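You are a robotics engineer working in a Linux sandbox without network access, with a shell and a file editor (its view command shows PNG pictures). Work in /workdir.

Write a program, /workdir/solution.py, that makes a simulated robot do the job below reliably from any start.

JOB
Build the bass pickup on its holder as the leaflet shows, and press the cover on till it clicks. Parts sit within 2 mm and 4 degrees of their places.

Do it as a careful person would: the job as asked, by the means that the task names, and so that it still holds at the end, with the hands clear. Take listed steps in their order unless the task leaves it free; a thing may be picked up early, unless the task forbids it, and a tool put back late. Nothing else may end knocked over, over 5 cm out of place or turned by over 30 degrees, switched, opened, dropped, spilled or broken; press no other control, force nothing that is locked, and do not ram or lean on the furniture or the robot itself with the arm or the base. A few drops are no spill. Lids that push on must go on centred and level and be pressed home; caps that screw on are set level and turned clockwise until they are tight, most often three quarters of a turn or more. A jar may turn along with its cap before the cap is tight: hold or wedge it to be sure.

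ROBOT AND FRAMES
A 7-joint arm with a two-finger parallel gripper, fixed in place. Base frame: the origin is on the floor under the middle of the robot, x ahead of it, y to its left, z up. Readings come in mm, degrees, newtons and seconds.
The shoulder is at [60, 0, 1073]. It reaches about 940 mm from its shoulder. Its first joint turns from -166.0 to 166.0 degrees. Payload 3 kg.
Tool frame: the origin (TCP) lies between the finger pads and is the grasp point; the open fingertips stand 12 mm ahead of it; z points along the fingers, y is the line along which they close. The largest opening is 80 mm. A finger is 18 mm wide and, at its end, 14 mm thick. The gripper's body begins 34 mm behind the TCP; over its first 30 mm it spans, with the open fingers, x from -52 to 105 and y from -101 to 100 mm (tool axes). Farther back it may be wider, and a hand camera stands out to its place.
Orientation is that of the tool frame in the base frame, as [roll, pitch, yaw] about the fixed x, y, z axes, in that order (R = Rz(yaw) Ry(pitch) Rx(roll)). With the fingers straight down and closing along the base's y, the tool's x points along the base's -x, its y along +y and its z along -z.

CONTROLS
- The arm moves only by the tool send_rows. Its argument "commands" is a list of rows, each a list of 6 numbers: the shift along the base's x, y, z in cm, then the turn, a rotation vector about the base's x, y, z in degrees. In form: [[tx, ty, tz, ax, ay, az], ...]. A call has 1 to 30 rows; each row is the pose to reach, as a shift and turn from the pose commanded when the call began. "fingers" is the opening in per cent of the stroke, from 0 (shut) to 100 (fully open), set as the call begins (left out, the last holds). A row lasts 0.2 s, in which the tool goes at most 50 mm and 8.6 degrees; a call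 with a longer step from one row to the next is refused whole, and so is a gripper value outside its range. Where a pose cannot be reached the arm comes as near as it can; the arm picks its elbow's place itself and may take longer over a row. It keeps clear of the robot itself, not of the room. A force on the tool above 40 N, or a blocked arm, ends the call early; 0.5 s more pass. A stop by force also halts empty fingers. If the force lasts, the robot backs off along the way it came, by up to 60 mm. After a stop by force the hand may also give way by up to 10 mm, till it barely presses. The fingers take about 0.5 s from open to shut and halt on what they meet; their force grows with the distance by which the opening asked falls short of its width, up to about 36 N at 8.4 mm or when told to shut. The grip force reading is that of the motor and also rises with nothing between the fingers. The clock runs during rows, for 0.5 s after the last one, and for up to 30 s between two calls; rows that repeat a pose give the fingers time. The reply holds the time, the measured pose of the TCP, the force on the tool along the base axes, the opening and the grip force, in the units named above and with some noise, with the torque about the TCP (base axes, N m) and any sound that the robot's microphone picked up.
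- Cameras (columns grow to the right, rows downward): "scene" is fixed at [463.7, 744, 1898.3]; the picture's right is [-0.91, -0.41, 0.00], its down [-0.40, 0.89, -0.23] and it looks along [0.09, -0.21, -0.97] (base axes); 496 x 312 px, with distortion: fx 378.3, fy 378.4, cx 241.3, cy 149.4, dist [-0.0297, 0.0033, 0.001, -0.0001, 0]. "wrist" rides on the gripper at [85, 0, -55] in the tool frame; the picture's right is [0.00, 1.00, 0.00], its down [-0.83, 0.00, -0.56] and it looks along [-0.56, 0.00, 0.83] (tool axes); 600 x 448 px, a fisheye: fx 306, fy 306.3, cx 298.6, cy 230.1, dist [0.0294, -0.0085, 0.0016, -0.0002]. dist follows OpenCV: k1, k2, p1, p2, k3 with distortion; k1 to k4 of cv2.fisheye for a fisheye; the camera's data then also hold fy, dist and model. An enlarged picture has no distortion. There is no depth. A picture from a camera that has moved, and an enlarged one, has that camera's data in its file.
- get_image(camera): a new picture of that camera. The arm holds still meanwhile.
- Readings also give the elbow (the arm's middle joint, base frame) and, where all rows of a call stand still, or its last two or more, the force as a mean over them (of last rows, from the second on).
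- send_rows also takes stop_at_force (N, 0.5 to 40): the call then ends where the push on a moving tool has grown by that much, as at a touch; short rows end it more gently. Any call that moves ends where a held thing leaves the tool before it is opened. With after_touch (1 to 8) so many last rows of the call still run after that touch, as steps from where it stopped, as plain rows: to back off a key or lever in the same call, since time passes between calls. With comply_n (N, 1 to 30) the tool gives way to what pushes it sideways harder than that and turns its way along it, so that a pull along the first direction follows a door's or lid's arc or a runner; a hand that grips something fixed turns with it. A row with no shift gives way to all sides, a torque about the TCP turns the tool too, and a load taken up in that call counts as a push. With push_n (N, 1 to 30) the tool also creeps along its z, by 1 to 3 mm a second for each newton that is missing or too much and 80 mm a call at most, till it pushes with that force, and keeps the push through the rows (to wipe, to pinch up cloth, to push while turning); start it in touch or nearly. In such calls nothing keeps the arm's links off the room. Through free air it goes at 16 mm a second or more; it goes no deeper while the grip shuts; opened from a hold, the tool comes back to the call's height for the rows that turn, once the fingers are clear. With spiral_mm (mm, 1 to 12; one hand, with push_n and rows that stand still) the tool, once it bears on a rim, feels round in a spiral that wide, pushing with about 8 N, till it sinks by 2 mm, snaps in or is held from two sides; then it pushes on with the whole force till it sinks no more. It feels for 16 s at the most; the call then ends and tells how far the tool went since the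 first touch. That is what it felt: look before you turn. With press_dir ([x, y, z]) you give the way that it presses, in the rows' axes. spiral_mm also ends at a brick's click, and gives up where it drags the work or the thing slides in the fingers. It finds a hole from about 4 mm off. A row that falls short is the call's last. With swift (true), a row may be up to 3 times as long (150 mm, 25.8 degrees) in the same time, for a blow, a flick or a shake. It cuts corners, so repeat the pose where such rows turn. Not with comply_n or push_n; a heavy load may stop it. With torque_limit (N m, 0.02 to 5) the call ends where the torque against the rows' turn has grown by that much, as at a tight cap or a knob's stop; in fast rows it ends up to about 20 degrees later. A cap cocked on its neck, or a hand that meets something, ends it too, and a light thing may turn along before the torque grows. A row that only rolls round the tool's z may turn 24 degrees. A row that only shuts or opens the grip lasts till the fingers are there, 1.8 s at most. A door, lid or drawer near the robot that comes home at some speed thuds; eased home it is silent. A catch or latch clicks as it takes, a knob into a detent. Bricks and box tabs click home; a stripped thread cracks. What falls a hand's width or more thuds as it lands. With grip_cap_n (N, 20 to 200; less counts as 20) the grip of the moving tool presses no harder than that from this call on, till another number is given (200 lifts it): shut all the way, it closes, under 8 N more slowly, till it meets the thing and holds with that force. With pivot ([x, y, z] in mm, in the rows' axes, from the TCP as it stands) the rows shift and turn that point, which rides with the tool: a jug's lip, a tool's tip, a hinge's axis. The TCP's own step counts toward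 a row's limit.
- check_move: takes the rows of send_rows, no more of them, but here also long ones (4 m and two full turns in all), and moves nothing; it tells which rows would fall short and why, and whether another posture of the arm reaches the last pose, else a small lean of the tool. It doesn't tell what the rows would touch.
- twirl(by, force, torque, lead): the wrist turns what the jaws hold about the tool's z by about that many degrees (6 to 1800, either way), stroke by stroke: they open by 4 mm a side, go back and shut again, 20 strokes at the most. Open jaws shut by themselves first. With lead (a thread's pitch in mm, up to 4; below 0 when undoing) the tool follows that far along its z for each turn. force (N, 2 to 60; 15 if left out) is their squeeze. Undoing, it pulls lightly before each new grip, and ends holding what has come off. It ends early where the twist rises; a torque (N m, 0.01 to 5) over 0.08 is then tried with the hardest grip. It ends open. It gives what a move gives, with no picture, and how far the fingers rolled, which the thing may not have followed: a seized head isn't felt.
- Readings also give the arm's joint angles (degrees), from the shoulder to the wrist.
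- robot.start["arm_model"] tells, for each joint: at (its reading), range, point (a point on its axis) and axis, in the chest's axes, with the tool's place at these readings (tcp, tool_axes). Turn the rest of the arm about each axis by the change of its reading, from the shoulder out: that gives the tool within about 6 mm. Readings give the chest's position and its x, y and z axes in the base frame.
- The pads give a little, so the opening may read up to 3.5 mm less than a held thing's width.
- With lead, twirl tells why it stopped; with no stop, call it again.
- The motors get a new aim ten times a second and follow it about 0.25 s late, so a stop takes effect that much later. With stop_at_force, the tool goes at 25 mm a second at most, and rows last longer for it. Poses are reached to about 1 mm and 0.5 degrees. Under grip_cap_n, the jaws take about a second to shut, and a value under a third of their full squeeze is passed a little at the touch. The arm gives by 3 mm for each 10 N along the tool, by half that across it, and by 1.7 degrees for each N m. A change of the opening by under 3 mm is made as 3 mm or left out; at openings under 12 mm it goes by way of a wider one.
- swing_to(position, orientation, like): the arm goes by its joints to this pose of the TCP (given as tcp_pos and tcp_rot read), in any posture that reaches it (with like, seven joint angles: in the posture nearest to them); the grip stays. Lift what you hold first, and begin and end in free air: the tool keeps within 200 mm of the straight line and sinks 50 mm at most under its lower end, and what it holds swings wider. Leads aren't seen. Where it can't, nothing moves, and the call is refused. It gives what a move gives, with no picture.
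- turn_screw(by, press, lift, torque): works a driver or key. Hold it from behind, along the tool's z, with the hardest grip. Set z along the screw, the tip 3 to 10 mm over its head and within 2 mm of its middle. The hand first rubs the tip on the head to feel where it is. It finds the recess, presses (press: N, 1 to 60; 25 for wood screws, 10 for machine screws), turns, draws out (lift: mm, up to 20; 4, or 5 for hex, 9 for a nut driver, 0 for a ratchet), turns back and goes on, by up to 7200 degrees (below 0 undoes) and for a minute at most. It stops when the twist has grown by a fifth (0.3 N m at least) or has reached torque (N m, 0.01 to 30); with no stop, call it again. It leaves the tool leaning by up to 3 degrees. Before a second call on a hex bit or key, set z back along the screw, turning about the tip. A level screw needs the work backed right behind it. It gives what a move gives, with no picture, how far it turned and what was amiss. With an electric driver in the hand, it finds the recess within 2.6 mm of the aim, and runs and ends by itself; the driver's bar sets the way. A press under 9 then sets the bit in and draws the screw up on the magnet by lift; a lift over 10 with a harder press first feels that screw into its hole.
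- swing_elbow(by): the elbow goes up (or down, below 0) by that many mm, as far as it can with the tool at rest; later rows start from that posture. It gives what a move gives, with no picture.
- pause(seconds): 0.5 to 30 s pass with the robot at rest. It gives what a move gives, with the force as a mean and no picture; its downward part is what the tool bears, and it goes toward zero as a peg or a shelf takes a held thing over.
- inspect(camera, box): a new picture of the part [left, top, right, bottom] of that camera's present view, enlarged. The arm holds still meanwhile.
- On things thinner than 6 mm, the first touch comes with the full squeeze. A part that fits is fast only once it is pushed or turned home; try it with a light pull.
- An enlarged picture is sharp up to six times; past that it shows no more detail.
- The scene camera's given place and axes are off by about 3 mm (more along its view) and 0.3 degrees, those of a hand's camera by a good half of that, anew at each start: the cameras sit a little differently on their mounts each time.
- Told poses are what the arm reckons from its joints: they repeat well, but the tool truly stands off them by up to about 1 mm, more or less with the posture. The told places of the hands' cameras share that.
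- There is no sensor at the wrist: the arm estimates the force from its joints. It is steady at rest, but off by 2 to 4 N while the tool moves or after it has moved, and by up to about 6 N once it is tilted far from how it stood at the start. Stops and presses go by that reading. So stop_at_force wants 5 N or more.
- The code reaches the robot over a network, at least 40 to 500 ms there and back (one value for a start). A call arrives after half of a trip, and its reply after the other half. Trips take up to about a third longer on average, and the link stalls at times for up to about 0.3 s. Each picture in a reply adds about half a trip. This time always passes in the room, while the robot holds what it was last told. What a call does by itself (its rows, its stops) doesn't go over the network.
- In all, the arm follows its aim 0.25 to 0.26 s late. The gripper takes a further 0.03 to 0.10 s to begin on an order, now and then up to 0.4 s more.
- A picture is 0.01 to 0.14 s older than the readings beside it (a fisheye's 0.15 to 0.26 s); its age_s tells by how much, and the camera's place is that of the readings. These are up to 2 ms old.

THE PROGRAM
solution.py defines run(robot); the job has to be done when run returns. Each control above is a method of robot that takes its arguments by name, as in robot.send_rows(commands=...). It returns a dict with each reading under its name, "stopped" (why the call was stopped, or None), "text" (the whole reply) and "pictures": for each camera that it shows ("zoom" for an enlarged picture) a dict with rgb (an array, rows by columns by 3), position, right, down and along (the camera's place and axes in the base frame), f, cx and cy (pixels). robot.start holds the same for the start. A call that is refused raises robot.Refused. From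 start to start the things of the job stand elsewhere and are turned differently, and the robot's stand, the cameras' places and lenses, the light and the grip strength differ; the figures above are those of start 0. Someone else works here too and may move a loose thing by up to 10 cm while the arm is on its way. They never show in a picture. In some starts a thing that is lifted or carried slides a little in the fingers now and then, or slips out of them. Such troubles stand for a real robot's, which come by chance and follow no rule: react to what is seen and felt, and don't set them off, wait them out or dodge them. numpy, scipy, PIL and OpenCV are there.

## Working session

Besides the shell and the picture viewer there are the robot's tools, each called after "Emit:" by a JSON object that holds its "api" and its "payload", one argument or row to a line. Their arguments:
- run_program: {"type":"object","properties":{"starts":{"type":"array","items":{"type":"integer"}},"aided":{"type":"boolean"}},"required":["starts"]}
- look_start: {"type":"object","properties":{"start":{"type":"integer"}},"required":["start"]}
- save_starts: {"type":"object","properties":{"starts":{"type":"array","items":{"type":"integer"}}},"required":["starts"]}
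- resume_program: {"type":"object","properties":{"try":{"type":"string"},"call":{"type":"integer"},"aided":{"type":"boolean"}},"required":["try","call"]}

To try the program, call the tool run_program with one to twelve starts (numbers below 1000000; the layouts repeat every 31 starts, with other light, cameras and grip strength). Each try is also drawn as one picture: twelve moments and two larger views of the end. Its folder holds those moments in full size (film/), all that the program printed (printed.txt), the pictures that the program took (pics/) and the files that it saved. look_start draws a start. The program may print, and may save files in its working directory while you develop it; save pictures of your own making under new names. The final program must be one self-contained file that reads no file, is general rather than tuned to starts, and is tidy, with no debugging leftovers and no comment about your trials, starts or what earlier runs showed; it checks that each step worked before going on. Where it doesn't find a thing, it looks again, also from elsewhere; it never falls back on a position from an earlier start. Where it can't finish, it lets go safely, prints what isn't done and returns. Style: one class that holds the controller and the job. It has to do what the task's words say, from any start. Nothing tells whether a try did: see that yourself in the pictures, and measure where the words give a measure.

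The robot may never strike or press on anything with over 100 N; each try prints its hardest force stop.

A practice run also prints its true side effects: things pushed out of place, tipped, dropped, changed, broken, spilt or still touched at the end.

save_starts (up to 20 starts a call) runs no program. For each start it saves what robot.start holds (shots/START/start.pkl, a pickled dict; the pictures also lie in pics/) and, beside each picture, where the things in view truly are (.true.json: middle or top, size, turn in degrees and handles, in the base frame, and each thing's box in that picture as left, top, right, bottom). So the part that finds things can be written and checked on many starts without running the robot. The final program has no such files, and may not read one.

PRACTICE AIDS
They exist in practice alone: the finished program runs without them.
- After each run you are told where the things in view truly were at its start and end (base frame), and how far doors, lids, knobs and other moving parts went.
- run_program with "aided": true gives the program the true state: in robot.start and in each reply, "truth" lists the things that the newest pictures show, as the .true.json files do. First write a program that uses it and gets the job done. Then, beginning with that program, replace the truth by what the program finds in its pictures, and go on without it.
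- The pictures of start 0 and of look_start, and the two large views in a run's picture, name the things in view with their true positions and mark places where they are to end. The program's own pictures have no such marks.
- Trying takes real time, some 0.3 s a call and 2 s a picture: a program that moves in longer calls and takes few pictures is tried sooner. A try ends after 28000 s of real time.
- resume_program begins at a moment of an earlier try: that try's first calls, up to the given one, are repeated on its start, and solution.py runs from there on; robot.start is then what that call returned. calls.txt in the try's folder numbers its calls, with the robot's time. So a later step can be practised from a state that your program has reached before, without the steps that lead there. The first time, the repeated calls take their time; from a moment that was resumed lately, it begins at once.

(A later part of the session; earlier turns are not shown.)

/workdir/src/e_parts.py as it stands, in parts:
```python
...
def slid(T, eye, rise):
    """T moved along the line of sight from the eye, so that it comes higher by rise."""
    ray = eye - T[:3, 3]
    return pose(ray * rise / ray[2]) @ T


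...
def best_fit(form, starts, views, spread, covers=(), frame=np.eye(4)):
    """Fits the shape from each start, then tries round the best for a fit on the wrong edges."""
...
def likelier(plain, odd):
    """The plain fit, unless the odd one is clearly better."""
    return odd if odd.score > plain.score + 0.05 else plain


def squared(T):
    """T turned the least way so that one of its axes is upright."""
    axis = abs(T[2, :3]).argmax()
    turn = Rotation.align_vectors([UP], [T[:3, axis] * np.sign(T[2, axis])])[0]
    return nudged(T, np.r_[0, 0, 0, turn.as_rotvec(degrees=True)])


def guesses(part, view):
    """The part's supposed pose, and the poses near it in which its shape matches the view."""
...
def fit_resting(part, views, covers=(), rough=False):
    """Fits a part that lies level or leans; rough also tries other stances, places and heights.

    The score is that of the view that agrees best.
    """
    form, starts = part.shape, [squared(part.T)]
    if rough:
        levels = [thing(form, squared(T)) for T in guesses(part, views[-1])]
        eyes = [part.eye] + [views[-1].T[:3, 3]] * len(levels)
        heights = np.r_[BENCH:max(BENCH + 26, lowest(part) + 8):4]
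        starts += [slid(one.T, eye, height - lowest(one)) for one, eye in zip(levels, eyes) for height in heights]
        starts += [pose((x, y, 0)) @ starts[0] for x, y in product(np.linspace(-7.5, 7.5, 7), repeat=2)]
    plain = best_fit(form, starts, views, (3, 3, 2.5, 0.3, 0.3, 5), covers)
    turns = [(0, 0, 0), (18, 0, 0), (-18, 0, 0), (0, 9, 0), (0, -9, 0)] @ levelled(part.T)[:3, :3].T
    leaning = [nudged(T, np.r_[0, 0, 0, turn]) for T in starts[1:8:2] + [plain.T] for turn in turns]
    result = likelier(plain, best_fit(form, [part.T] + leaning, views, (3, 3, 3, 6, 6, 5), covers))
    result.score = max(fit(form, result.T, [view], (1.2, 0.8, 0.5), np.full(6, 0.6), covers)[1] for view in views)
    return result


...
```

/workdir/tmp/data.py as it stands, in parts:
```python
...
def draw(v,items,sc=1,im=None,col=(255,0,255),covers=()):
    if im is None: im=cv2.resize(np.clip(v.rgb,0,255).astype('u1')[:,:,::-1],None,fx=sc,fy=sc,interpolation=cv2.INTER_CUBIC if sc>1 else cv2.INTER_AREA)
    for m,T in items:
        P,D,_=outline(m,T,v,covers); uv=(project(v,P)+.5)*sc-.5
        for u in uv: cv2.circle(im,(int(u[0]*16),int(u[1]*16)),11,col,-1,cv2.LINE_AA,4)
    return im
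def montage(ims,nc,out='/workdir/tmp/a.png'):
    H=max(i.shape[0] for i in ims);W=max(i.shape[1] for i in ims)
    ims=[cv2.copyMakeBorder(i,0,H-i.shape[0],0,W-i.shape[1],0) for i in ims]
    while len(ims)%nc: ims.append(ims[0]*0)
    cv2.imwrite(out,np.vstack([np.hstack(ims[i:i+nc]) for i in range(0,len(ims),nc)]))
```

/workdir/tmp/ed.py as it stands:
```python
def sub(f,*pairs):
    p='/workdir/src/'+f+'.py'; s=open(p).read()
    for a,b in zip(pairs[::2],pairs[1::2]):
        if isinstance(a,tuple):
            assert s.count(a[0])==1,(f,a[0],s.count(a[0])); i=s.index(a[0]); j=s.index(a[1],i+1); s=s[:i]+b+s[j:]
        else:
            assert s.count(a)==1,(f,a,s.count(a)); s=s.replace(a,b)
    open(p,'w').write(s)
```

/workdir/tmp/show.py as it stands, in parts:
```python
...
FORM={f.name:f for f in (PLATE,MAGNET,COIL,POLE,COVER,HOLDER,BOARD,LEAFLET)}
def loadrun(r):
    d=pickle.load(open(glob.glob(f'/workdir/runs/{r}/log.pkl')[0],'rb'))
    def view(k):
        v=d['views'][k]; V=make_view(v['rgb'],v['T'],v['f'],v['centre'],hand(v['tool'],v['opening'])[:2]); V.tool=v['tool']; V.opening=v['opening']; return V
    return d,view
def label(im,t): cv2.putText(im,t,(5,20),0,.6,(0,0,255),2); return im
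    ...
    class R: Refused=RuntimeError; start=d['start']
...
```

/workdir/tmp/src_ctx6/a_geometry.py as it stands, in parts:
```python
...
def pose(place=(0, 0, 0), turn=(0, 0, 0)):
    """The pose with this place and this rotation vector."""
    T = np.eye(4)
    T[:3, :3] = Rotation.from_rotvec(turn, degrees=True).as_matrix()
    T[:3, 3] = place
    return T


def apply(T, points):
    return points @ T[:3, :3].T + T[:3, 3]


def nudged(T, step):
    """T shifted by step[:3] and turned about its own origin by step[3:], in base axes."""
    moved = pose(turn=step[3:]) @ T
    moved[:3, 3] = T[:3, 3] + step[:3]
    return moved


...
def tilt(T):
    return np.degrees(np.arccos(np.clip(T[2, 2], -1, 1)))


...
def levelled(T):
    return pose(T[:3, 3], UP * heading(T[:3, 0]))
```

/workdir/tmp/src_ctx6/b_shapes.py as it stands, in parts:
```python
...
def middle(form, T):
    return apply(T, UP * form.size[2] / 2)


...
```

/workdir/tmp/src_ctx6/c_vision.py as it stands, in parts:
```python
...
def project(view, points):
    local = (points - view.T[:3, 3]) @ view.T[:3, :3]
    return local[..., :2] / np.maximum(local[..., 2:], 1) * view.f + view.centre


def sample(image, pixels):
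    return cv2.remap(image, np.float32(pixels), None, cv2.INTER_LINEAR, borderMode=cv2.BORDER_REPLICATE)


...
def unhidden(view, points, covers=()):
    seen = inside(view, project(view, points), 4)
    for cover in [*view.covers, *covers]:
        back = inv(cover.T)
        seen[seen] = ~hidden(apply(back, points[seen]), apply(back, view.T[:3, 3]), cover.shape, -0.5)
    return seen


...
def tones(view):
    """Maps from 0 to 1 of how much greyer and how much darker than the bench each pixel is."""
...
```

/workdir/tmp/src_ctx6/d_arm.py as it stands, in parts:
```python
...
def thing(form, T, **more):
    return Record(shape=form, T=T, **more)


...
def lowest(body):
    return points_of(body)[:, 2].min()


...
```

Emit:
{"api": "run_program", "payload": {
  "starts": [159,160,164,165,169,170,171,172,173,176],
  "aided": true
}}

```text
start 159: the program ran to its end; ended at 593 s after 293 calls; force stops 0; side effects: none; picture: runs/029_start159/film.png
truly, at the start (base frame, mm): pickup baseplate middle [566.0, 382.0, 911.0], turned 145.0 degrees; bar magnet middle [589.0, 539.0, 903.0], turned -176.0 degrees; wound coil middle [764.0, 368.0, 907.0], turned -97.0 degrees; pole piece middle [373.0, 475.0, 918.0], turned 96.0 degrees; pole piece middle [472.0, 415.0, 909.0], turned -9.0 degrees; pole piece middle [355.0, 531.0, 918.0], turned -108.0 degrees; pole piece middle [477.0, 512.0, 909.0], turned -145.0 degrees; pickup cover middle [728.0, 460.0, 912.0], turned -161.0 degrees; pickup parts board middle [372.0, 427.0, 908.0], turned 177.0 degrees; leaflet middle [505.0, 208.0, 1033.0], turned 180.0 degrees
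truly, at the end (base frame, mm): pickup baseplate middle [515.0, 462.0, 930.0], turned 180.0 degrees; bar magnet middle [515.0, 462.0, 927.0], turned 179.0 degrees; wound coil middle [515.0, 462.0, 937.0], turned 0.0 degrees; pole piece middle [505.0, 462.0, 940.0], turned 73.0 degrees; pole piece middle [486.0, 462.0, 940.0], turned -101.0 degrees; pole piece middle [524.0, 462.0, 940.0], turned -123.0 degrees; pole piece middle [543.0, 462.0, 940.0], turned 125.0 degrees; pickup cover middle [515.0, 462.0, 936.0], turned 180.0 degrees; pickup parts board middle [372.0, 427.0, 908.0], turned 177.0 degrees; leaflet middle [505.0, 208.0, 1033.0], turned 180.0 degrees; blue bar clamp handle middle [508.0, 609.0, 747.0], turned to -0.0 degrees (shut 0.0, open 360.0); blue bar clamp pad middle [604.0, 609.0, 747.0], slid to -0.0 (shut 0.0, open 25.0); blue bar clamp jaw middle [565.0, 610.0, 734.0], slid to 0.0 (shut 0.0, open 420.0); fret spacing card middle [898.0, 451.0, 902.0], turned 118.0 degrees; blue bar clamp middle [690.0, 610.0, 734.0], turned -180.0 degrees; grey bar clamp handle middle [488.0, 619.0, 608.0], turned to 0.0 degrees (shut 0.0, open 360.0)
truly, parts that move: blue bar clamp pad slides from 0 (shut) to 25 (open) mm: -0 at the start, -0 to -0 on the way, -0 at the end; blue bar clamp handle turns from 0 (shut) to 360 (open) degrees: -0 at the start, -0 to -0 on the way, -0 at the end; blue bar clamp jaw slides from 0 (shut) to 420 (open) mm: 0 at the start, 0 to 0 on the way, 0 at the end; outer handscrew handle turns from 0 (shut) to 360 (open) degrees: -0 at the start, -0 to -0 on the way, -0 at the end; grey bar clamp handle turns from 0 (shut) to 360 (open) degrees: 0 at the start, 0 to 0 on the way, 0 at the end; grey bar clamp jaw slides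 from 0 (shut) to 420 (open) mm: 0 at the start, 0 to 0 on the way, 0 at the end; handscrew jaw turns from -12 (shut) to 38 (open) degrees: -0 at the start, -0 to -0 on the way, -0 at the end; inner handscrew handle turns from 0 (shut) to 360 (open) degrees: -0 at the start, -0 to -0 on the way, -0 at the end
162 drag [-88.   18.7   0. ] p 35 r20 room 45
589 The pickup is built, and its cover has clicked home.
592 built 8 real 896s cpu 150s views 61

start 160: the program ran to its end; ended at 488 s after 306 calls; force stops 0; side effects: none; picture: runs/029_start160/film.png
truly, at the start (base frame, mm): pickup baseplate middle [298.0, 472.0, 908.0], turned -46.0 degrees; bar magnet middle [203.0, 567.0, 920.0], turned 138.0 degrees; wound coil middle [617.0, 458.0, 907.0], turned 143.0 degrees; pole piece middle [442.0, 513.0, 909.0], turned 172.0 degrees; pole piece middle [411.0, 429.0, 909.0], turned 146.0 degrees; pole piece middle [485.0, 569.0, 909.0], turned -21.0 degrees; pole piece middle [410.0, 613.0, 909.0], turned 126.0 degrees; pickup cover middle [592.0, 556.0, 912.0], turned -34.0 degrees; pickup parts board middle [210.0, 562.0, 908.0], turned 175.0 degrees; leaflet middle [351.0, 301.0, 1033.0], turned 180.0 degrees
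truly, at the end (base frame, mm): pickup baseplate middle [366.0, 562.0, 930.0], turned 0.0 degrees; wound coil middle [366.0, 562.0, 937.0], turned -180.0 degrees; pole piece middle [395.0, 562.0, 940.0], turned -172.0 degrees; pole piece middle [338.0, 562.0, 940.0], turned -154.0 degrees; pole piece middle [357.0, 562.0, 940.0], turned -19.0 degrees; pole piece middle [376.0, 562.0, 940.0], turned 50.0 degrees; pickup cover middle [366.0, 562.0, 936.0], turned 0.0 degrees; pickup parts board middle [210.0, 562.0, 908.0], turned 175.0 degrees; leaflet middle [351.0, 301.0, 1033.0], turned 180.0 degrees; blue bar clamp handle middle [359.0, 709.0, 747.0], turned to -0.0 degrees (shut 0.0, open 360.0); blue bar clamp pad middle [454.0, 709.0, 747.0], slid to -0.0 (shut 0.0, open 25.0); blue bar clamp jaw middle [415.0, 709.0, 734.0], slid to 0.0 (shut 0.0, open 420.0); fret spacing card middle [749.0, 551.0, 902.0], turned 118.0 degrees; blue bar clamp middle [540.0, 709.0, 734.0], turned 180.0 degrees; grey bar clamp handle middle [339.0, 719.0, 608.0], turned to 0.0 degrees (shut 0.0, open 360.0); grey bar clamp pad middle [435.0, 719.0, 608.0], slid to 0.0 (shut 0.0, open 25.0)
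truly, parts that move: blue bar clamp handle turns from 0 (shut) to 360 (open) degrees: -0 at the start, -0 to -0 on the way, -0 at the end; blue bar clamp jaw slides from 0 (shut) to 420 (open) mm: 0 at the start, 0 to 0 on the way, 0 at the end; blue bar clamp pad slides from 0 (shut) to 25 (open) mm: -0 at the start, -0 to -0 on the way, -0 at the end; grey bar clamp handle turns from 0 (shut) to 360 (open) degrees: 0 at the start, 0 to 0 on the way, 0 at the end; grey bar clamp pad slides from 0 (shut) to 25 (open) mm: 0 at the start, 0 to 0 on the way, 0 at the end; grey bar clamp jaw slides from 0 (shut) to 420 (open) mm: 0 at the start, 0 to 0 on the way, 0 at the end; outer handscrew handle turns from 0 (shut) to 360 (open) degrees: -0 at the start, -0 to -0 on the way, -0 at the end; handscrew jaw turns from -12 (shut) to 38 (open) degrees: -0 at the start, -0 to -0 on the way, -0 at the end
371 drag [-72.8 -52.9   0. ] p 15 r20 room 36
485 The pickup is built, and its cover has clicked home.
488 built 8 real 796s cpu 151s views 61

start 164: the program ran to its end; ended at 532 s after 330 calls; force stops 0; side effects: none; picture: runs/029_start164/film.png
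truly, at the start (base frame, mm): pickup baseplate middle [361.0, 528.0, 917.0], turned 72.0 degrees; bar magnet middle [409.0, 358.0, 903.0], turned 9.0 degrees; wound coil middle [544.0, 364.0, 907.0], turned -29.0 degrees; pole piece middle [621.0, 401.0, 909.0], turned 53.0 degrees; pole piece middle [594.0, 347.0, 909.0], turned 178.0 degrees; pole piece middle [420.0, 411.0, 909.0], turned -114.0 degrees; pickup cover middle [692.0, 414.0, 912.0], turned -122.0 degrees; leaflet middle [455.0, 208.0, 1033.0], turned 180.0 degrees
truly, at the end (base frame, mm): pickup baseplate middle [465.0, 462.0, 930.0], turned 0.0 degrees; wound coil middle [465.0, 463.0, 937.0], turned 0.0 degrees; pole piece middle [437.0, 463.0, 940.0], turned 85.0 degrees; pole piece middle [475.0, 463.0, 940.0], turned 70.0 degrees; pole piece middle [456.0, 462.0, 940.0], turned -138.0 degrees; pole piece middle [494.0, 463.0, 940.0], turned -40.0 degrees; pickup cover middle [465.0, 462.0, 936.0], turned 0.0 degrees; pickup parts board middle [298.0, 482.0, 908.0], turned -178.0 degrees; leaflet middle [455.0, 208.0, 1033.0], turned 180.0 degrees; blue bar clamp handle middle [458.0, 609.0, 747.0], turned to -0.0 degrees (shut 0.0, open 360.0); blue bar clamp pad middle [554.0, 609.0, 747.0], slid to -0.0 (shut 0.0, open 25.0); blue bar clamp jaw middle [515.0, 610.0, 734.0], slid to 0.0 (shut 0.0, open 420.0); fret spacing card middle [848.0, 451.0, 902.0], turned 118.0 degrees; blue bar clamp middle [640.0, 610.0, 734.0], turned -180.0 degrees; grey bar clamp handle middle [438.0, 619.0, 608.0], turned to 0.0 degrees (shut 0.0, open 360.0); grey bar clamp pad middle [534.0, 619.0, 608.0], slid to 0.0 (shut 0.0, open 25.0)
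truly, parts that move: blue bar clamp handle turns from 0 (shut) to 360 (open) degrees: -0 at the start, -0 to -0 on the way, -0 at the end; blue bar clamp jaw slides from 0 (shut) to 420 (open) mm: 0 at the start, 0 to 0 on the way, 0 at the end; blue bar clamp pad slides from 0 (shut) to 25 (open) mm: -0 at the start, -0 to -0 on the way, -0 at the end; grey bar clamp handle turns from 0 (shut) to 360 (open) degrees: 0 at the start, 0 to 0 on the way, 0 at the end; grey bar clamp jaw slides from 0 (shut) to 420 (open) mm: 0 at the start, 0 to 0 on the way, 0 at the end; grey bar clamp pad slides from 0 (shut) to 25 (open) mm: 0 at the start, 0 to 0 on the way, 0 at the end; outer handscrew handle turns from 0 (shut) to 360 (open) degrees: -0 at the start, -0 to -0 on the way, -0 at the end; handscrew jaw turns from -12 (shut) to 38 (open) degrees: -0 at the start, -0 to -0 on the way, -0 at the end
101 put_down magnet
210 put_down pole piece
529 The pickup is built, and its cover has clicked home.
532 built 8 real 877s cpu 185s views 65

start 165: the program ran to its end; ended at 407 s after 279 calls; force stops 0; side effects: none; picture: runs/029_start165/film.png
truly, at the start (base frame, mm): pickup baseplate middle [571.0, 236.0, 908.0], turned -168.0 degrees; bar magnet middle [415.0, 173.0, 919.0], turned 52.0 degrees; wound coil middle [476.0, 572.0, 907.0], turned 87.0 degrees; pole piece middle [579.0, 370.0, 909.0], turned -158.0 degrees; pole piece middle [605.0, 335.0, 909.0], turned -73.0 degrees; pole piece middle [490.0, 484.0, 909.0], turned -7.0 degrees; pole piece middle [568.0, 340.0, 909.0], turned -104.0 degrees; pickup cover middle [402.0, 343.0, 912.0], turned 72.0 degrees; pickup parts board middle [488.0, 165.0, 908.0], turned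 -90.0 degrees
truly, at the end (base frame, mm): pickup baseplate middle [488.0, 315.0, 930.0], turned -90.0 degrees; wound coil middle [488.0, 316.0, 937.0], turned 90.0 degrees; pole piece middle [488.0, 344.0, 940.0], turned 170.0 degrees; pole piece middle [488.0, 306.0, 940.0], turned -118.0 degrees; pole piece middle [488.0, 287.0, 940.0], turned -40.0 degrees; pole piece middle [488.0, 325.0, 940.0], turned -118.0 degrees; pickup cover middle [488.0, 315.0, 936.0], turned 90.0 degrees; pickup parts board middle [488.0, 165.0, 908.0], turned -90.0 degrees; leaflet middle [742.0, 305.0, 1033.0], turned -90.0 degrees; blue bar clamp handle middle [341.0, 308.0, 747.0], turned to -0.0 degrees (shut 0.0, open 360.0); blue bar clamp pad middle [341.0, 404.0, 747.0], slid to -0.0 (shut 0.0, open 25.0); blue bar clamp jaw middle [340.0, 365.0, 734.0], slid to 0.0 (shut 0.0, open 420.0); fret spacing card middle [499.0, 698.0, 902.0], turned -152.0 degrees; blue bar clamp middle [340.0, 490.0, 734.0], turned -90.0 degrees; grey bar clamp handle middle [331.0, 288.0, 608.0], turned to 0.0 degrees (shut 0.0, open 360.0); outer handscrew handle middle [677.0, 694.0, 926.0], turned to -0.0 degrees (shut 0.0, open 360.0)
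truly, parts that move: blue bar clamp handle turns from 0 (shut) to 360 (open) degrees: -0 at the start, -0 to -0 on the way, -0 at the end; blue bar clamp jaw slides from 0 (shut) to 420 (open) mm: 0 at the start, 0 to 0 on the way, 0 at the end; blue bar clamp pad slides from 0 (shut) to 25 (open) mm: -0 at the start, -0 to -0 on the way, -0 at the end; outer handscrew handle turns from 0 (shut) to 360 (open) degrees: -0 at the start, -0 to -0 on the way, -0 at the end; grey bar clamp handle turns from 0 (shut) to 360 (open) degrees: 0 at the start, 0 to 0 on the way, 0 at the end; grey bar clamp jaw slides from 0 (shut) to 420 (open) mm: 0 at the start, 0 to 0 on the way, 0 at the end; grey bar clamp pad slides from 0 (shut) to 25 (open) mm: 0 at the start, 0 to 0 on the way, 0 at the end; handscrew jaw turns from -12 (shut) to 38 (open) degrees: -0 at the start, -0 to -0 on the way, -0 at the end
405 The pickup is built, and its cover has clicked home.
407 built 8 real 717s cpu 118s views 55

start 169: the program ran to its end; ended at 539 s after 304 calls; force stops 0; side effects: none; picture: runs/029_start169/film.png
truly, at the start (base frame, mm): pickup baseplate middle [270.0, 673.0, 925.0], turned -93.0 degrees; bar magnet middle [251.0, 528.0, 915.0], turned -80.0 degrees; wound coil middle [535.0, 540.0, 907.0], turned 79.0 degrees; pole piece middle [460.0, 681.0, 909.0], turned -82.0 degrees; pole piece middle [462.0, 531.0, 909.0], turned -180.0 degrees; pole piece middle [324.0, 700.0, 909.0], turned -116.0 degrees; pickup cover middle [577.0, 656.0, 912.0], turned 102.0 degrees; pickup parts board middle [250.0, 639.0, 908.0], turned 177.0 degrees; leaflet middle [405.0, 358.0, 1033.0], turned 180.0 degrees
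truly, at the end (base frame, mm): pickup baseplate middle [415.0, 612.0, 930.0], turned 180.0 degrees; wound coil middle [415.0, 612.0, 937.0], turned 0.0 degrees; pole piece middle [425.0, 612.0, 940.0], turned 44.0 degrees; pole piece middle [444.0, 612.0, 940.0], turned -113.0 degrees; pole piece middle [387.0, 612.0, 940.0], turned 164.0 degrees; pole piece middle [406.0, 612.0, 940.0], turned -131.0 degrees; pickup cover middle [415.0, 612.0, 936.0], turned 180.0 degrees; pickup parts board middle [250.0, 639.0, 908.0], turned 177.0 degrees; leaflet middle [405.0, 358.0, 1033.0], turned 180.0 degrees; blue bar clamp handle middle [409.0, 759.0, 747.0], turned to -0.0 degrees (shut 0.0, open 360.0); blue bar clamp pad middle [505.0, 759.0, 747.0], slid to -0.0 (shut 0.0, open 25.0); blue bar clamp jaw middle [465.0, 759.0, 734.0], slid to 0.0 (shut 0.0, open 420.0); fret spacing card middle [799.0, 601.0, 902.0], turned 118.0 degrees; blue bar clamp middle [590.0, 759.0, 734.0], turned 180.0 degrees; grey bar clamp handle middle [389.0, 769.0, 608.0], turned to 0.0 degrees (shut 0.0, open 360.0); outer handscrew handle middle [795.0, 423.0, 926.0], turned to -0.0 degrees (shut 0.0, open 360.0)
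truly, parts that move: blue bar clamp handle turns from 0 (shut) to 360 (open) degrees: -0 at the start, -0 to -0 on the way, -0 at the end; blue bar clamp jaw slides from 0 (shut) to 420 (open) mm: 0 at the start, 0 to 0 on the way, 0 at the end; blue bar clamp pad slides from 0 (shut) to 25 (open) mm: -0 at the start, -0 to -0 on the way, -0 at the end; grey bar clamp handle turns from 0 (shut) to 360 (open) degrees: 0 at the start, 0 to 0 on the way, 0 at the end; grey bar clamp jaw slides from 0 (shut) to 420 (open) mm: 0 at the start, 0 to 0 on the way, 0 at the end; outer handscrew handle turns from 0 (shut) to 360 (open) degrees: -0 at the start, -0 to -0 on the way, -0 at the end; handscrew jaw turns from -12 (shut) to 38 (open) degrees: -0 at the start, -0 to -0 on the way, -0 at the end
92 Trying again: the magnet is not where it was.
424 drag [-45.  -77.9   0. ] p 35 r20 room 27
536 The pickup is built, and its cover has clicked home.
539 built 8 real 842s cpu 159s views 67

start 170: the program ran to its end; ended at 468 s after 287 calls; force stops 0; side effects: none; picture: runs/029_start170/film.png
truly, at the start (base frame, mm): pickup baseplate middle [501.0, 473.0, 925.0], turned -131.0 degrees; bar magnet middle [632.0, 269.0, 903.0], turned -135.0 degrees; wound coil middle [634.0, 231.0, 907.0], turned -157.0 degrees; pole piece middle [747.0, 272.0, 909.0], turned 34.0 degrees; pole piece middle [593.0, 456.0, 909.0], turned -40.0 degrees; pole piece middle [711.0, 263.0, 909.0], turned 32.0 degrees; pickup cover middle [791.0, 230.0, 912.0], turned -135.0 degrees; pickup parts board middle [464.0, 458.0, 908.0], turned 139.0 degrees; leaflet middle [398.0, 179.0, 1033.0], turned 135.0 degrees
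truly, at the end (base frame, mm): pickup baseplate middle [585.0, 351.0, 930.0], turned 135.0 degrees; bar magnet middle [585.0, 352.0, 927.0], turned -45.0 degrees; wound coil middle [585.0, 352.0, 937.0], turned 135.0 degrees; pole piece middle [592.0, 345.0, 940.0], turned 85.0 degrees; pole piece middle [565.0, 372.0, 940.0], turned -40.0 degrees; pole piece middle [579.0, 358.0, 940.0], turned 61.0 degrees; pole piece middle [606.0, 331.0, 940.0], turned 61.0 degrees; pickup cover middle [585.0, 351.0, 936.0], turned -45.0 degrees; pickup parts board middle [464.0, 458.0, 908.0], turned 139.0 degrees; leaflet middle [398.0, 179.0, 1033.0], turned 135.0 degrees; blue bar clamp handle middle [684.0, 460.0, 747.0], turned to -0.0 degrees (shut 0.0, open 360.0); blue bar clamp jaw middle [724.0, 420.0, 734.0], slid to 0.0 (shut 0.0, open 420.0); fret spacing card middle [848.0, 72.0, 902.0], turned 73.0 degrees; blue bar clamp middle [813.0, 332.0, 734.0], turned 135.0 degrees; grey bar clamp handle middle [677.0, 482.0, 608.0], turned to 0.0 degrees (shut 0.0, open 360.0); outer handscrew handle middle [720.0, -50.0, 926.0], turned to -0.0 degrees (shut 0.0, open 360.0)
truly, parts that move: blue bar clamp handle turns from 0 (shut) to 360 (open) degrees: -0 at the start, -0 to -0 on the way, -0 at the end; blue bar clamp jaw slides from 0 (shut) to 420 (open) mm: 0 at the start, 0 to 0 on the way, 0 at the end; grey bar clamp handle turns from 0 (shut) to 360 (open) degrees: 0 at the start, 0 to 0 on the way, 0 at the end; grey bar clamp jaw slides from 0 (shut) to 420 (open) mm: 0 at the start, 0 to 0 on the way, 0 at the end; outer handscrew handle turns from 0 (shut) to 360 (open) degrees: -0 at the start, -0 to -0 on the way, -0 at the end; handscrew jaw turns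 from -12 (shut) to 38 (open) degrees: -0 at the start, -0 to -0 on the way, -0 at the end; inner handscrew handle turns from 0 (shut) to 360 (open) degrees: -0 at the start, -0 to -0 on the way, -0 at the end
111 put_down magnet
465 The pickup is built, and its cover has clicked home.
468 built 8 real 793s cpu 136s views 59

start 171: the program ran to its end; ended at 544 s after 270 calls; force stops 0; side effects: none; picture: runs/029_start171/film.png
truly, at the start (base frame, mm): pickup baseplate middle [201.0, 595.0, 925.0], turned 85.0 degrees; bar magnet middle [194.0, 504.0, 920.0], turned -9.0 degrees; wound coil middle [579.0, 505.0, 907.0], turned 169.0 degrees; pole piece middle [335.0, 605.0, 909.0], turned 176.0 degrees; pole piece middle [503.0, 443.0, 909.0], turned 89.0 degrees; pole piece middle [446.0, 624.0, 909.0], turned -11.0 degrees; pole piece middle [274.0, 474.0, 909.0], turned -163.0 degrees; pickup cover middle [531.0, 586.0, 912.0], turned -12.0 degrees; leaflet middle [366.0, 319.0, 1033.0], turned -180.0 degrees; pickup parts board middle [207.0, 568.0, 908.0], turned -178.0 degrees
truly, at the end (base frame, mm): pickup baseplate middle [365.0, 562.0, 930.0], turned 0.0 degrees; wound coil middle [365.0, 562.0, 937.0], turned -180.0 degrees; pole piece middle [375.0, 562.0, 940.0], turned 87.0 degrees; pole piece middle [356.0, 562.0, 940.0], turned 118.0 degrees; pole piece middle [394.0, 562.0, 940.0], turned -11.0 degrees; pole piece middle [337.0, 562.0, 940.0], turned -134.0 degrees; pickup cover middle [365.0, 562.0, 936.0], turned 0.0 degrees; pickup parts board middle [207.0, 568.0, 908.0], turned -178.0 degrees; leaflet middle [366.0, 319.0, 1033.0], turned -180.0 degrees; blue bar clamp handle middle [359.0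, 709.0, 747.0], turned to -0.0 degrees (shut 0.0, open 360.0); blue bar clamp pad middle [454.0, 709.0, 747.0], slid to -0.0 (shut 0.0, open 25.0); blue bar clamp jaw middle [415.0, 709.0, 734.0], slid to 0.0 (shut 0.0, open 420.0); fret spacing card middle [749.0, 551.0, 902.0], turned 118.0 degrees; blue bar clamp middle [540.0, 709.0, 734.0], turned 180.0 degrees; grey bar clamp handle middle [339.0, 719.0, 608.0], turned to 0.0 degrees (shut 0.0, open 360.0); outer handscrew handle middle [745.0, 373.0, 926.0], turned to -0.0 degrees (shut 0.0, open 360.0)
truly, parts that move: blue bar clamp handle turns from 0 (shut) to 360 (open) degrees: -0 at the start, -0 to -0 on the way, -0 at the end; blue bar clamp jaw slides from 0 (shut) to 420 (open) mm: 0 at the start, 0 to 0 on the way, 0 at the end; blue bar clamp pad slides from 0 (shut) to 25 (open) mm: -0 at the start, -0 to -0 on the way, -0 at the end; grey bar clamp handle turns from 0 (shut) to 360 (open) degrees: 0 at the start, 0 to 0 on the way, 0 at the end; grey bar clamp jaw slides from 0 (shut) to 420 (open) mm: 0 at the start, 0 to 0 on the way, 0 at the end; outer handscrew handle turns from 0 (shut) to 360 (open) degrees: -0 at the start, -0 to -0 on the way, -0 at the end; handscrew jaw turns from -12 (shut) to 38 (open) degrees: -0 at the start, -0 to -0 on the way, -0 at the end; inner handscrew handle turns from 0 (shut) to 360 (open) degrees: -0 at the start, -0 to -0 on the way, -0 at the end
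540 The pickup is built, and its cover has clicked home.
543 built 8 real 824s cpu 130s views 55

start 172: the program ran to its end; ended at 523 s after 325 calls; force stops 0; side effects: none; picture: runs/029_start172/film.png
truly, at the start (base frame, mm): pickup baseplate middle [522.0, 524.0, 917.0], turned 134.0 degrees; bar magnet middle [515.0, 311.0, 903.0], turned -137.0 degrees; wound coil middle [157.0, 596.0, 907.0], turned -41.0 degrees; pole piece middle [387.0, 584.0, 909.0], turned -46.0 degrees; pole piece middle [450.0, 545.0, 909.0], turned -119.0 degrees; pole piece middle [440.0, 594.0, 909.0], turned 159.0 degrees; pole piece middle [470.0, 430.0, 909.0], turned -72.0 degrees; pickup cover middle [308.0, 612.0, 912.0], turned -6.0 degrees
truly, at the end (base frame, mm): pickup baseplate middle [406.0, 498.0, 930.0], turned 135.0 degrees; wound coil middle [406.0, 498.0, 937.0], turned -45.0 degrees; pole piece middle [386.0, 518.0, 940.0], turned -30.0 degrees; pole piece middle [413.0, 491.0, 940.0], turned -105.0 degrees; pole piece middle [399.0, 505.0, 940.0], turned -173.0 degrees; pole piece middle [426.0, 478.0, 940.0], turned -72.0 degrees; pickup cover middle [406.0, 498.0, 936.0], turned -45.0 degrees; pickup parts board middle [511.0, 391.0, 908.0], turned -45.0 degrees; leaflet middle [514.0, 737.0, 1033.0], turned -49.0 degrees; blue bar clamp handle middle [306.0, 388.0, 747.0], turned to -0.0 degrees (shut 0.0, open 360.0); fret spacing card middle [142.0, 776.0, 902.0], turned -107.0 degrees; blue bar clamp middle [177.0, 516.0, 734.0], turned -45.0 degrees; outer handscrew handle middle [270.0, 899.0, 926.0], turned to -0.0 degrees (shut 0.0, open 360.0)
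truly, parts that move: blue bar clamp handle turns from 0 (shut) to 360 (open) degrees: -0 at the start, -0 to -0 on the way, -0 at the end; blue bar clamp jaw slides from 0 (shut) to 420 (open) mm: 0 at the start, 0 to 0 on the way, 0 at the end; blue bar clamp pad slides from 0 (shut) to 25 (open) mm: -0 at the start, -0 to -0 on the way, -0 at the end; outer handscrew handle turns from 0 (shut) to 360 (open) degrees: -0 at the start, -0 to -0 on the way, -0 at the end; grey bar clamp handle turns from 0 (shut) to 360 (open) degrees: 0 at the start, 0 to 0 on the way, 0 at the end; grey bar clamp pad slides from 0 (shut) to 25 (open) mm: 0 at the start, 0 to 0 on the way, 0 at the end; grey bar clamp jaw slides from 0 (shut) to 420 (open) mm: 0 at the start, 0 to 0 on the way, 0 at the end
59 put_down baseplate
155 put_down magnet
520 The pickup is built, and its cover has clicked home.
523 built 8 real 856s cpu 150s views 63

start 173: the program ran to its end; ended at 529 s after 323 calls; force stops 1, the hardest at 40 N; side effects: none; picture: runs/029_start173/film.png
truly, at the start (base frame, mm): pickup baseplate middle [321.0, 367.0, 918.0], turned 169.0 degrees; bar magnet middle [350.0, 629.0, 903.0], turned 161.0 degrees; wound coil middle [88.0, 609.0, 907.0], turned 155.0 degrees; pole piece middle [416.0, 598.0, 909.0], turned -74.0 degrees; pole piece middle [416.0, 458.0, 909.0], turned 49.0 degrees; pole piece middle [301.0, 679.0, 909.0], turned 83.0 degrees; pole piece middle [457.0, 524.0, 909.0], turned -147.0 degrees; pickup cover middle [237.0, 671.0, 912.0], turned 137.0 degrees; pickup parts board middle [431.0, 373.0, 908.0], turned -42.0 degrees; blue bar clamp pad middle [167.0, 456.0, 747.0], slid to -0.0 (shut 0.0, open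 25.0); fret spacing card middle [71.0, 776.0, 902.0], turned -107.0 degrees; blue bar clamp handle middle [235.0, 388.0, 747.0], turned to -0.0 degrees (shut 0.0, open 360.0); blue bar clamp jaw middle [195.0, 428.0, 734.0], slid to 0.0 (shut 0.0, open 420.0)
truly, at the end (base frame, mm): pickup baseplate middle [334.0, 498.0, 930.0], turned 135.0 degrees; wound coil middle [334.0, 498.0, 937.0], turned 135.0 degrees; pole piece middle [354.0, 478.0, 940.0], turned -135.0 degrees; pole piece middle [314.0, 518.0, 940.0], turned 64.0 degrees; pole piece middle [327.0, 505.0, 940.0], turned 31.0 degrees; pole piece middle [341.0, 491.0, 940.0], turned 168.0 degrees; pickup cover middle [334.0, 498.0, 936.0], turned 135.0 degrees; pickup parts board middle [431.0, 373.0, 908.0], turned -42.0 degrees; leaflet middle [521.0, 670.0, 1033.0], turned -45.0 degrees; blue bar clamp handle middle [235.0, 388.0, 747.0], turned to -0.0 degrees (shut 0.0, open 360.0); blue bar clamp pad middle [167.0, 456.0, 747.0], slid to -0.0 (shut 0.0, open 25.0); blue bar clamp jaw middle [195.0, 428.0, 734.0], slid to 0.0 (shut 0.0, open 420.0); fret spacing card middle [71.0, 776.0, 902.0], turned -107.0 degrees; blue bar clamp middle [106.0, 517.0, 734.0], turned -45.0 degrees; grey bar clamp pad middle [174.0, 435.0, 608.0], slid to 0.0 (shut 0.0, open 25.0); outer handscrew handle middle [199.0, 899.0, 926.0], turned to -0.0 degrees (shut 0.0, open 360.0)
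truly, parts that move: blue bar clamp pad slides from 0 (shut) to 25 (open) mm: -0 at the start, -0 to -0 on the way, -0 at the end; blue bar clamp handle turns from 0 (shut) to 360 (open) degrees: -0 at the start, -0 to -0 on the way, -0 at the end; blue bar clamp jaw slides from 0 (shut) to 420 (open) mm: 0 at the start, 0 to 0 on the way, 0 at the end; grey bar clamp handle turns from 0 (shut) to 360 (open) degrees: 0 at the start, 0 to 0 on the way, 0 at the end; grey bar clamp jaw slides from 0 (shut) to 420 (open) mm: 0 at the start, 0 to 0 on the way, 0 at the end; grey bar clamp pad slides from 0 (shut) to 25 (open) mm: 0 at the start, 0 to 0 on the way, 0 at the end; outer handscrew handle turns from 0 (shut) to 360 (open) degrees: -0 at the start, -0 to -0 on the way, -0 at the end; handscrew jaw turns from -12 (shut) to 38 (open) degrees: -0 at the start, -0 to -0 on the way, -0 at the end
36 Trying again: the baseplate is not where it was.
136 put_down magnet
196 Trying again: the coil is not where it was.
526 The pickup is built, and its cover has clicked home.
529 built 8 real 886s cpu 159s views 71

start 176: the simulator could not run this start; take another
```

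```bash
cd /workdir; grep -E "40 N|above" runs/029_start173/log.txt | cut -c1-200; tail -12 runs/029_start173/log.txt | cut -c1-160; for s in 173 169; do grep -B3 -A8 "not where" runs/029_start$s/log.txt | grep -E "fit|!!|plan" | cut -c1-150; done; grep -h -E "heard" runs/029*/log.txt | cut -c1-150 | sed 's/row.*asked//' | head -40
```

```text
522   stop [334.  500.4 959.9] F [-0.4  0.8  0.4] w 13.5 row 17: the force on the tool passed its limit at 40 N (the readings a heard: snap
496  fit#57 _fit coil v[68] 0.55 [333.6 498.1 930.8 h-45.3 t0.1] d [ 0.2  0.1 -0.2  0.   0.  -0.1] E [-1.   0.5  0.5]
500  fit#58 held cove v[69] 0.47 [333.0 497.5 949.7 h-45.4 t0.1] d [ 0.  0.  0.  0. -0.  0.] E [-1.1 -0.3 -0.6]
500  fit#59 _fit coil v[68, 69] 0.33 [333.6 498.2 930.6 h-45.3 t0.1] d [-0.   0.1 -0.1  0.  -0.  -0. ] E [-1.1  0.5  0.4]
508   lined [-0.13, 0.11, 0.08, 0.38, -0.04, -0.19] calls 4
512   feel left 1.4 F [0.2 0.3 1.3]
517  fit#60 rest cove v[70] 0.72 [333.6 498.7 925.0 h-45.4 t0.0] d [-0.4  0.4  0.3  0.1 -0.  -0.1] E [-1.5  0.9 -0.3]
517 SITS cover True
521   swing [333.7 498.7 980.4 h-45.4 t180.0] [ 61  10   0 120   0  50 -73] off [-1.  1.] room [50. 50.]
522   stop [334.  500.4 959.9] F [-0.4  0.8  0.4] w 13.5 row 17: the force on the tool passed its limit at 40 N (the readings a heard: snap
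526   feel left 19.5 F [-0.4  0.8  0.4]
526 !! The pickup is built, and its cover has clicked home.
529 !! built 8 real 886s cpu 159s views 71
36  fit#0 rest base v[7, 8] 0.30 [323.5 367.1 912.6 h169.1 t10.0] d [ 2.  -2.4 -4.4 -3.3 -9.5  2.9] E [1.1 1.2 2.6]
36 !! Trying again: the baseplate is not where it was.
50 plan st3 baseplate ('[345.1 363.6 933.0 h-12.5 t170.0]', 'w', 16.9, 'p', 10, 1.4, 26.9)
63  fit#1 rest base v[13, 14] 0.60 [322.0 366.4 910.0 h169.2 t14.7] d [ -1.5  -2.2  -7.  -11.3  -9.3   0.8] E [-0.2  1.2 -0.2]
63 plan st4 baseplate ('[341.2 366.0 928.9 h-8.7 t157.7]', 'w', 16.9, 'p', 19, 1.6, 26.9)
196  fit#18 rest coil v[29, 30] 0.03 [102.4 601.2 923.9 h155.2 t0.0] d [18.3 -1.5 23.9  0.   0.   0.4] E [-37.1  44.6  23.6]
196 !! Trying again: the coil is not where it was.
213 plan st11 coil ('[114.6 546.4 915.1 h-29.9 t160.0]', 'w', 25, 'p', 20, 0.8, 35)
226  fit#19 rest coil v[35, 36] 0.65 [116.0 545.7 900.1 h150.0 t0.1] d [ 0.2  0.1  0.1  0.  -0.1 -0.2] E [-1.2  0.1 -0.1]
226 plan st12 coil ('[114.8 546.4 915.2 h-30.1 t159.9]', 'w', 25, 'p', 20, 0.5, 35)
92  fit#7 rest magn v[13, 14] 0.33 [248.2 528.6 903.8 h106.3 t0.0] d [ -3.6  -3.4 -13.2  -0.    0.   -5.1] E [-1.6 -2.4 -8.2]
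92 !! Trying again: the magnet is not where it was.
109 plan st5 magnet ('[252.5 526.6 932.1 h-68.6 t160.0]', 'w', 12.5, 'p', 20, 1.1, 22.5)
124  fit#8 rest magn v[19, 20] 0.53 [250.8 529.2 912.4 h101.7 t16.6] d [ -3.1  -0.7  -4.6   5.4  15.7 -10.2] E [-0.4 -0.1  0.3]
124 plan st6 magnet ('[251.4 521.2 925.8 h-79.7 t174.5]', 'w', 12.5, 'p', 4, 1.1, 22.5)
584   stop [514.8 461.8 959.4] F [-1.4  0.3  4.5] w 13.0  heard: snap
480   stop [365.7 562.3 958.8] F [0.3 0.3 4. ] w 13.2  heard: snap
524   stop [464.4 462.2 959.7] F [-2.  -1.1  5.9] w 13.3  heard: snap
400   stop [488.3 315.8 959.3] F [-2.1 -1.8  2.7] w 13.1  heard: snap
530   stop [414.7 612.6 959.2] F [-2.2  0.6  4.8] w 13.0  heard: snap
460   stop [585.9 351.7 959.8] F [-2.6  0.5  4.4] w 12.9  heard: snap
534   stop [364.8 561.9 960.1] F [-0.9 -1.5  2.6] w 12.9  heard: snap
515   stop [406.2 498.  959.8] F [ 1.6 -2.2  3.2] w 13.0  heard: snap
522   stop [334.  500.4 959.9] F [-0.4  0.8  0.4] w 13.5 row 17: the force on the tool passed its limit at 40 N (the readings a heard: snap
```

```bash
cd /workdir/tmp; cat > t12.py <<'E'
from show import *
from multiprocessing import Pool
cv2.setNumThreads(1)
NM={'baseplate':'pickup baseplate','magnet':'bar magnet','coil':'wound coil','pole piece':'pole piece','cover':'pickup cover'}
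def cases(run):
    d,view=loadrun(run); return [(run,i) for i,f in enumerate(d['log']) if f.get('rough') and f['name'] in sys.argv[1].split(',')]
def one(c):
    run,i=c; d,view=loadrun(run); f=d['log'][i]; form=FORM[f['name']]; vs=[view(k) for k in f['views']]
    covers=[thing(FORM[n],T) for n,T in f['covers']]; part=thing(form,f['start'],eye=f['eye']); t=time.process_time()
    r=fit_resting(part,vs,covers,True)
    C=[np.array(t_['centre']) for t_ in d['views'][f['views'][-1]]['truth'] or [] if t_['name']==NM[form.name] and 'centre' in t_]
    e=lambda T:min([norm(middle(form,T)-x) for x in C],default=99)
    return c,form.name,f['score'],e(f['T']),r.score,e(r.T),tilt(r.T),e(f['start']),time.process_time()-t
if __name__=='__main__':
    cs=sum([cases(os.path.basename(r)) for pat in sys.argv[2:] for r in sorted(glob.glob(f'/workdir/runs/{pat}'))],[]); R=[]
    for r in Pool(2).imap(one,cs):
        R.append(r)
        if r[3]>2.9 or r[5]>2.9 or r[4]<KINDS[r[1]].sure: print(r[0],r[1],'old %.2f e%.1f new %.2f e%.1f t%.0f start%.0f %.0fs'%r[2:],flush=True)
    print(len(R),'mean time',np.mean([r[-1] for r in R]))
E
python - <<'E'
from ed import sub
sub('e_parts',('    form, starts = part.shape, [squared(part.T)]','    result.score = max('),
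'''    form, starts, shifts = part.shape, [squared(part.T)], []
    if rough:
        levels = [thing(form, squared(T)) for T in guesses(part, views[-1])]
        eyes = [part.eye] + [views[-1].T[:3, 3]] * len(levels)
        heights = np.r_[BENCH:max(BENCH + 26, lowest(part) + 8):4]
        starts += [slid(one.T, eye, height - lowest(one)) for one, eye in zip(levels, eyes) for height in heights]
        shifts = [pose((x, y, 0)) @ starts[0] for x, y in product(np.linspace(-7.5, 7.5, 7), repeat=2)]
    plain = best_fit(form, starts + shifts, views, (3, 3, 2.5, 0.3, 0.3, 5), covers)
    turns = [(0, 0, 0), (18, 0, 0), (-18, 0, 0), (0, 12, 0), (0, -12, 0)] @ levelled(part.T)[:3, :3].T
    leaning = [nudged(T, np.r_[0, 0, 0, turn]) for T in starts[1:] + [plain.T] for turn in turns]
    result = likelier(plain, best_fit(form, [part.T] + leaning, views, (3, 3, 3, 6, 6, 5), covers))
''')
E
time python t12.py baseplate,magnet '029*' '028_start105' '028_start113' '028_start121' '028_start99' '024_start105'
```

```text
('029_start164', 0) baseplate old 0.59 e0.9 new 0.33 e5.0 t0 start9 10s
('029_start169', 7) magnet old 0.33 e8.7 new 0.58 e0.5 t21 start5 8s
('029_start173', 0) baseplate old 0.30 e3.1 new 0.46 e2.5 t15 start8 11s
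('029_start173', 8) magnet old 0.50 e4.0 new 0.50 e4.0 t0 start2 8s
('028_start105', 7) magnet old 0.43 e26.0 new 0.49 e24.3 t2 start14 8s
('024_start105', 11) magnet old 0.34 e14.1 new 0.37 e14.1 t90 start15 6s
('024_start105', 13) magnet old 0.36 e21.9 new 0.39 e21.9 t0 start6 5s
('024_start105', 15) magnet old 0.43 e129.1 new 0.50 e129.1 t0 start140 3s
('024_start105', 17) magnet old 0.52 e156.7 new 0.90 e159.5 t76 start162 7s
('024_start105', 20) magnet old 0.37 e116.8 new 0.44 e120.7 t90 start120 5s
('024_start105', 22) magnet old 0.22 e109.6 new 0.27 e109.6 t90 start103 6s
('024_start105', 24) magnet old 0.44 e152.5 new 0.60 e141.9 t90 start144 6s
('024_start105', 33) magnet old 0.87 e314.3 new 0.90 e314.9 t90 start308 4s
('024_start105', 35) magnet old 0.62 e159.9 new 0.75 e158.9 t75 start163 7s
('024_start105', 39) magnet old 0.42 e147.6 new 0.42 e147.4 t0 start157 5s
52 mean time 7.615842860519232
real	3m22.996s
user	6m36.984s
sys	0m2.393s
```

```bash
cd /workdir/tmp; python show.py 024_start105 3 0.55 17 33 35; cp a.png b.png; python - <<'E'
from show import *
ims=[]
for r,i in (('028_start105',7),('029_start173',8),('029_start164',0)):
    d,view=loadrun(r); f=d['log'][i]; ims.append(label(draw(view(f['views'][-1]),[(FORM[f['name']],f['T'])],.55),r))
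montage(ims,3); cv2.imwrite('a.png',np.vstack([cv2.imread('b.png'),cv2.imread('a.png')]))
E
```

```text
(no output)
```

View /workdir/tmp/a.png

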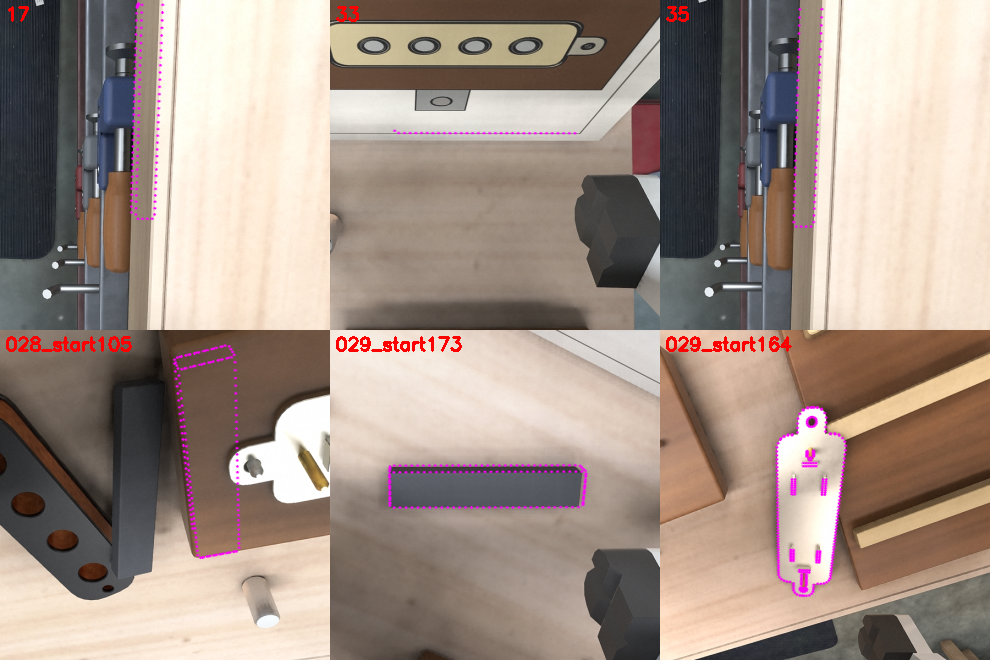

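```bash
cd /workdir/tmp; cat > t13.py <<'E'
from t12 import *
for name in ('magnet','pole piece','baseplate','coil','cover'):
  good=[];bad=[]
  for run in sorted(glob.glob('/workdir/runs/02[489]*/log.pkl')):
    d,view=loadrun(run.split('/')[-2])
    for i,f in enumerate(d['log']):
        if f['name']!=name or not f.get('rough'): continue
        form=FORM[name]; C=[np.array(t_['centre']) for t_ in d['views'][f['views'][-1]]['truth'] or [] if t_['name']==NM[name] and 'centre' in t_]
        e=min([norm(middle(form,f['T'])-x) for x in C],default=99); o=[]
        for k in f['views']:
            v=view(k); g,dk=tones(v); P=apply(f['T'],np.array([(x*form.size[0],0,form.size[2]/2) for x in np.linspace(-.8,.8,9)]))
            px=project(v,P[None]); s=unhidden(v,P)
            o.append([sample(m,px)[0][s].mean() if s.any() else np.nan for m in (g,dk)])
        (good if e<4.5 else bad).append(np.nanmax(o,0))
  good,bad=np.array(good),np.array(bad)
  print(name,len(good),'good grey',np.percentile(good[:,0],[0,5,20,50]).round(2),'dark',np.percentile(good[:,1],[0,5,20,50,95,100]).round(2),'bad',bad.round(1).tolist())
E
python t13.py x 2>&1 | grep -v Warn
```

```text
magnet 31 good grey [1. 1. 1. 1.] dark [0.22 0.62 0.91 0.96 1.   1.  ] bad [[0.30000001192092896, 1.0], [0.0, 1.0], [0.0, 1.0], [1.0, 1.0], [0.0, 1.0], [0.10000000149011612, 0.0], [1.0, 1.0], [1.0, 0.0], [1.0, 1.0], [0.0, 0.0], [1.0, 0.8999999761581421], [0.0, 0.0], [1.0, 0.0], [1.0, 0.0], [0.4000000059604645, 0.0], [0.5, 0.0], [0.10000000149011612, 0.0], [0.0, 1.0], [1.0, 1.0], [1.0, 1.0]]
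pole piece 75 good grey [0.6  0.66 0.72 0.77] dark [0.   0.   0.   0.   0.6  0.72] bad [[1.0, 0.0], [0.20000000298023224, 0.800000011920929], [0.0, 0.0], [0.0, 0.699999988079071], [1.0, 0.0], [1.0, 0.0], [0.0, 0.699999988079071], [0.10000000149011612, 0.0], [0.0, 0.8999999761581421], [0.0, 0.0], [1.0, 1.0]]
baseplate 22 good grey [0.19 0.49 0.53 0.66] dark [0.   0.   0.06 0.18 0.5  0.51] bad [[0.699999988079071, 0.4000000059604645], [0.699999988079071, 0.4000000059604645], [1.0, 0.8999999761581421], [1.0, 1.0], [0.5, 0.800000011920929], [1.0, 1.0], [1.0, 1.0], [1.0, 1.0], [1.0, 1.0], [0.6000000238418579, 0.0], [1.0, 1.0], [1.0, 1.0], [1.0, 1.0], [0.6000000238418579, 0.0]]
coil 23 good grey [0.33 0.33 0.41 0.45] dark [0.66 0.79 0.94 0.98 1.   1.  ] bad [[0.0, 0.0]]
cover 36 good grey [0.   0.   0.04 0.07] dark [0.   0.42 0.44 0.46 0.56 0.56] bad [[0.0, 0.699999988079071], [0.0, 0.699999988079071], [0.0, 0.4000000059604645], [1.0, 1.0]]
```

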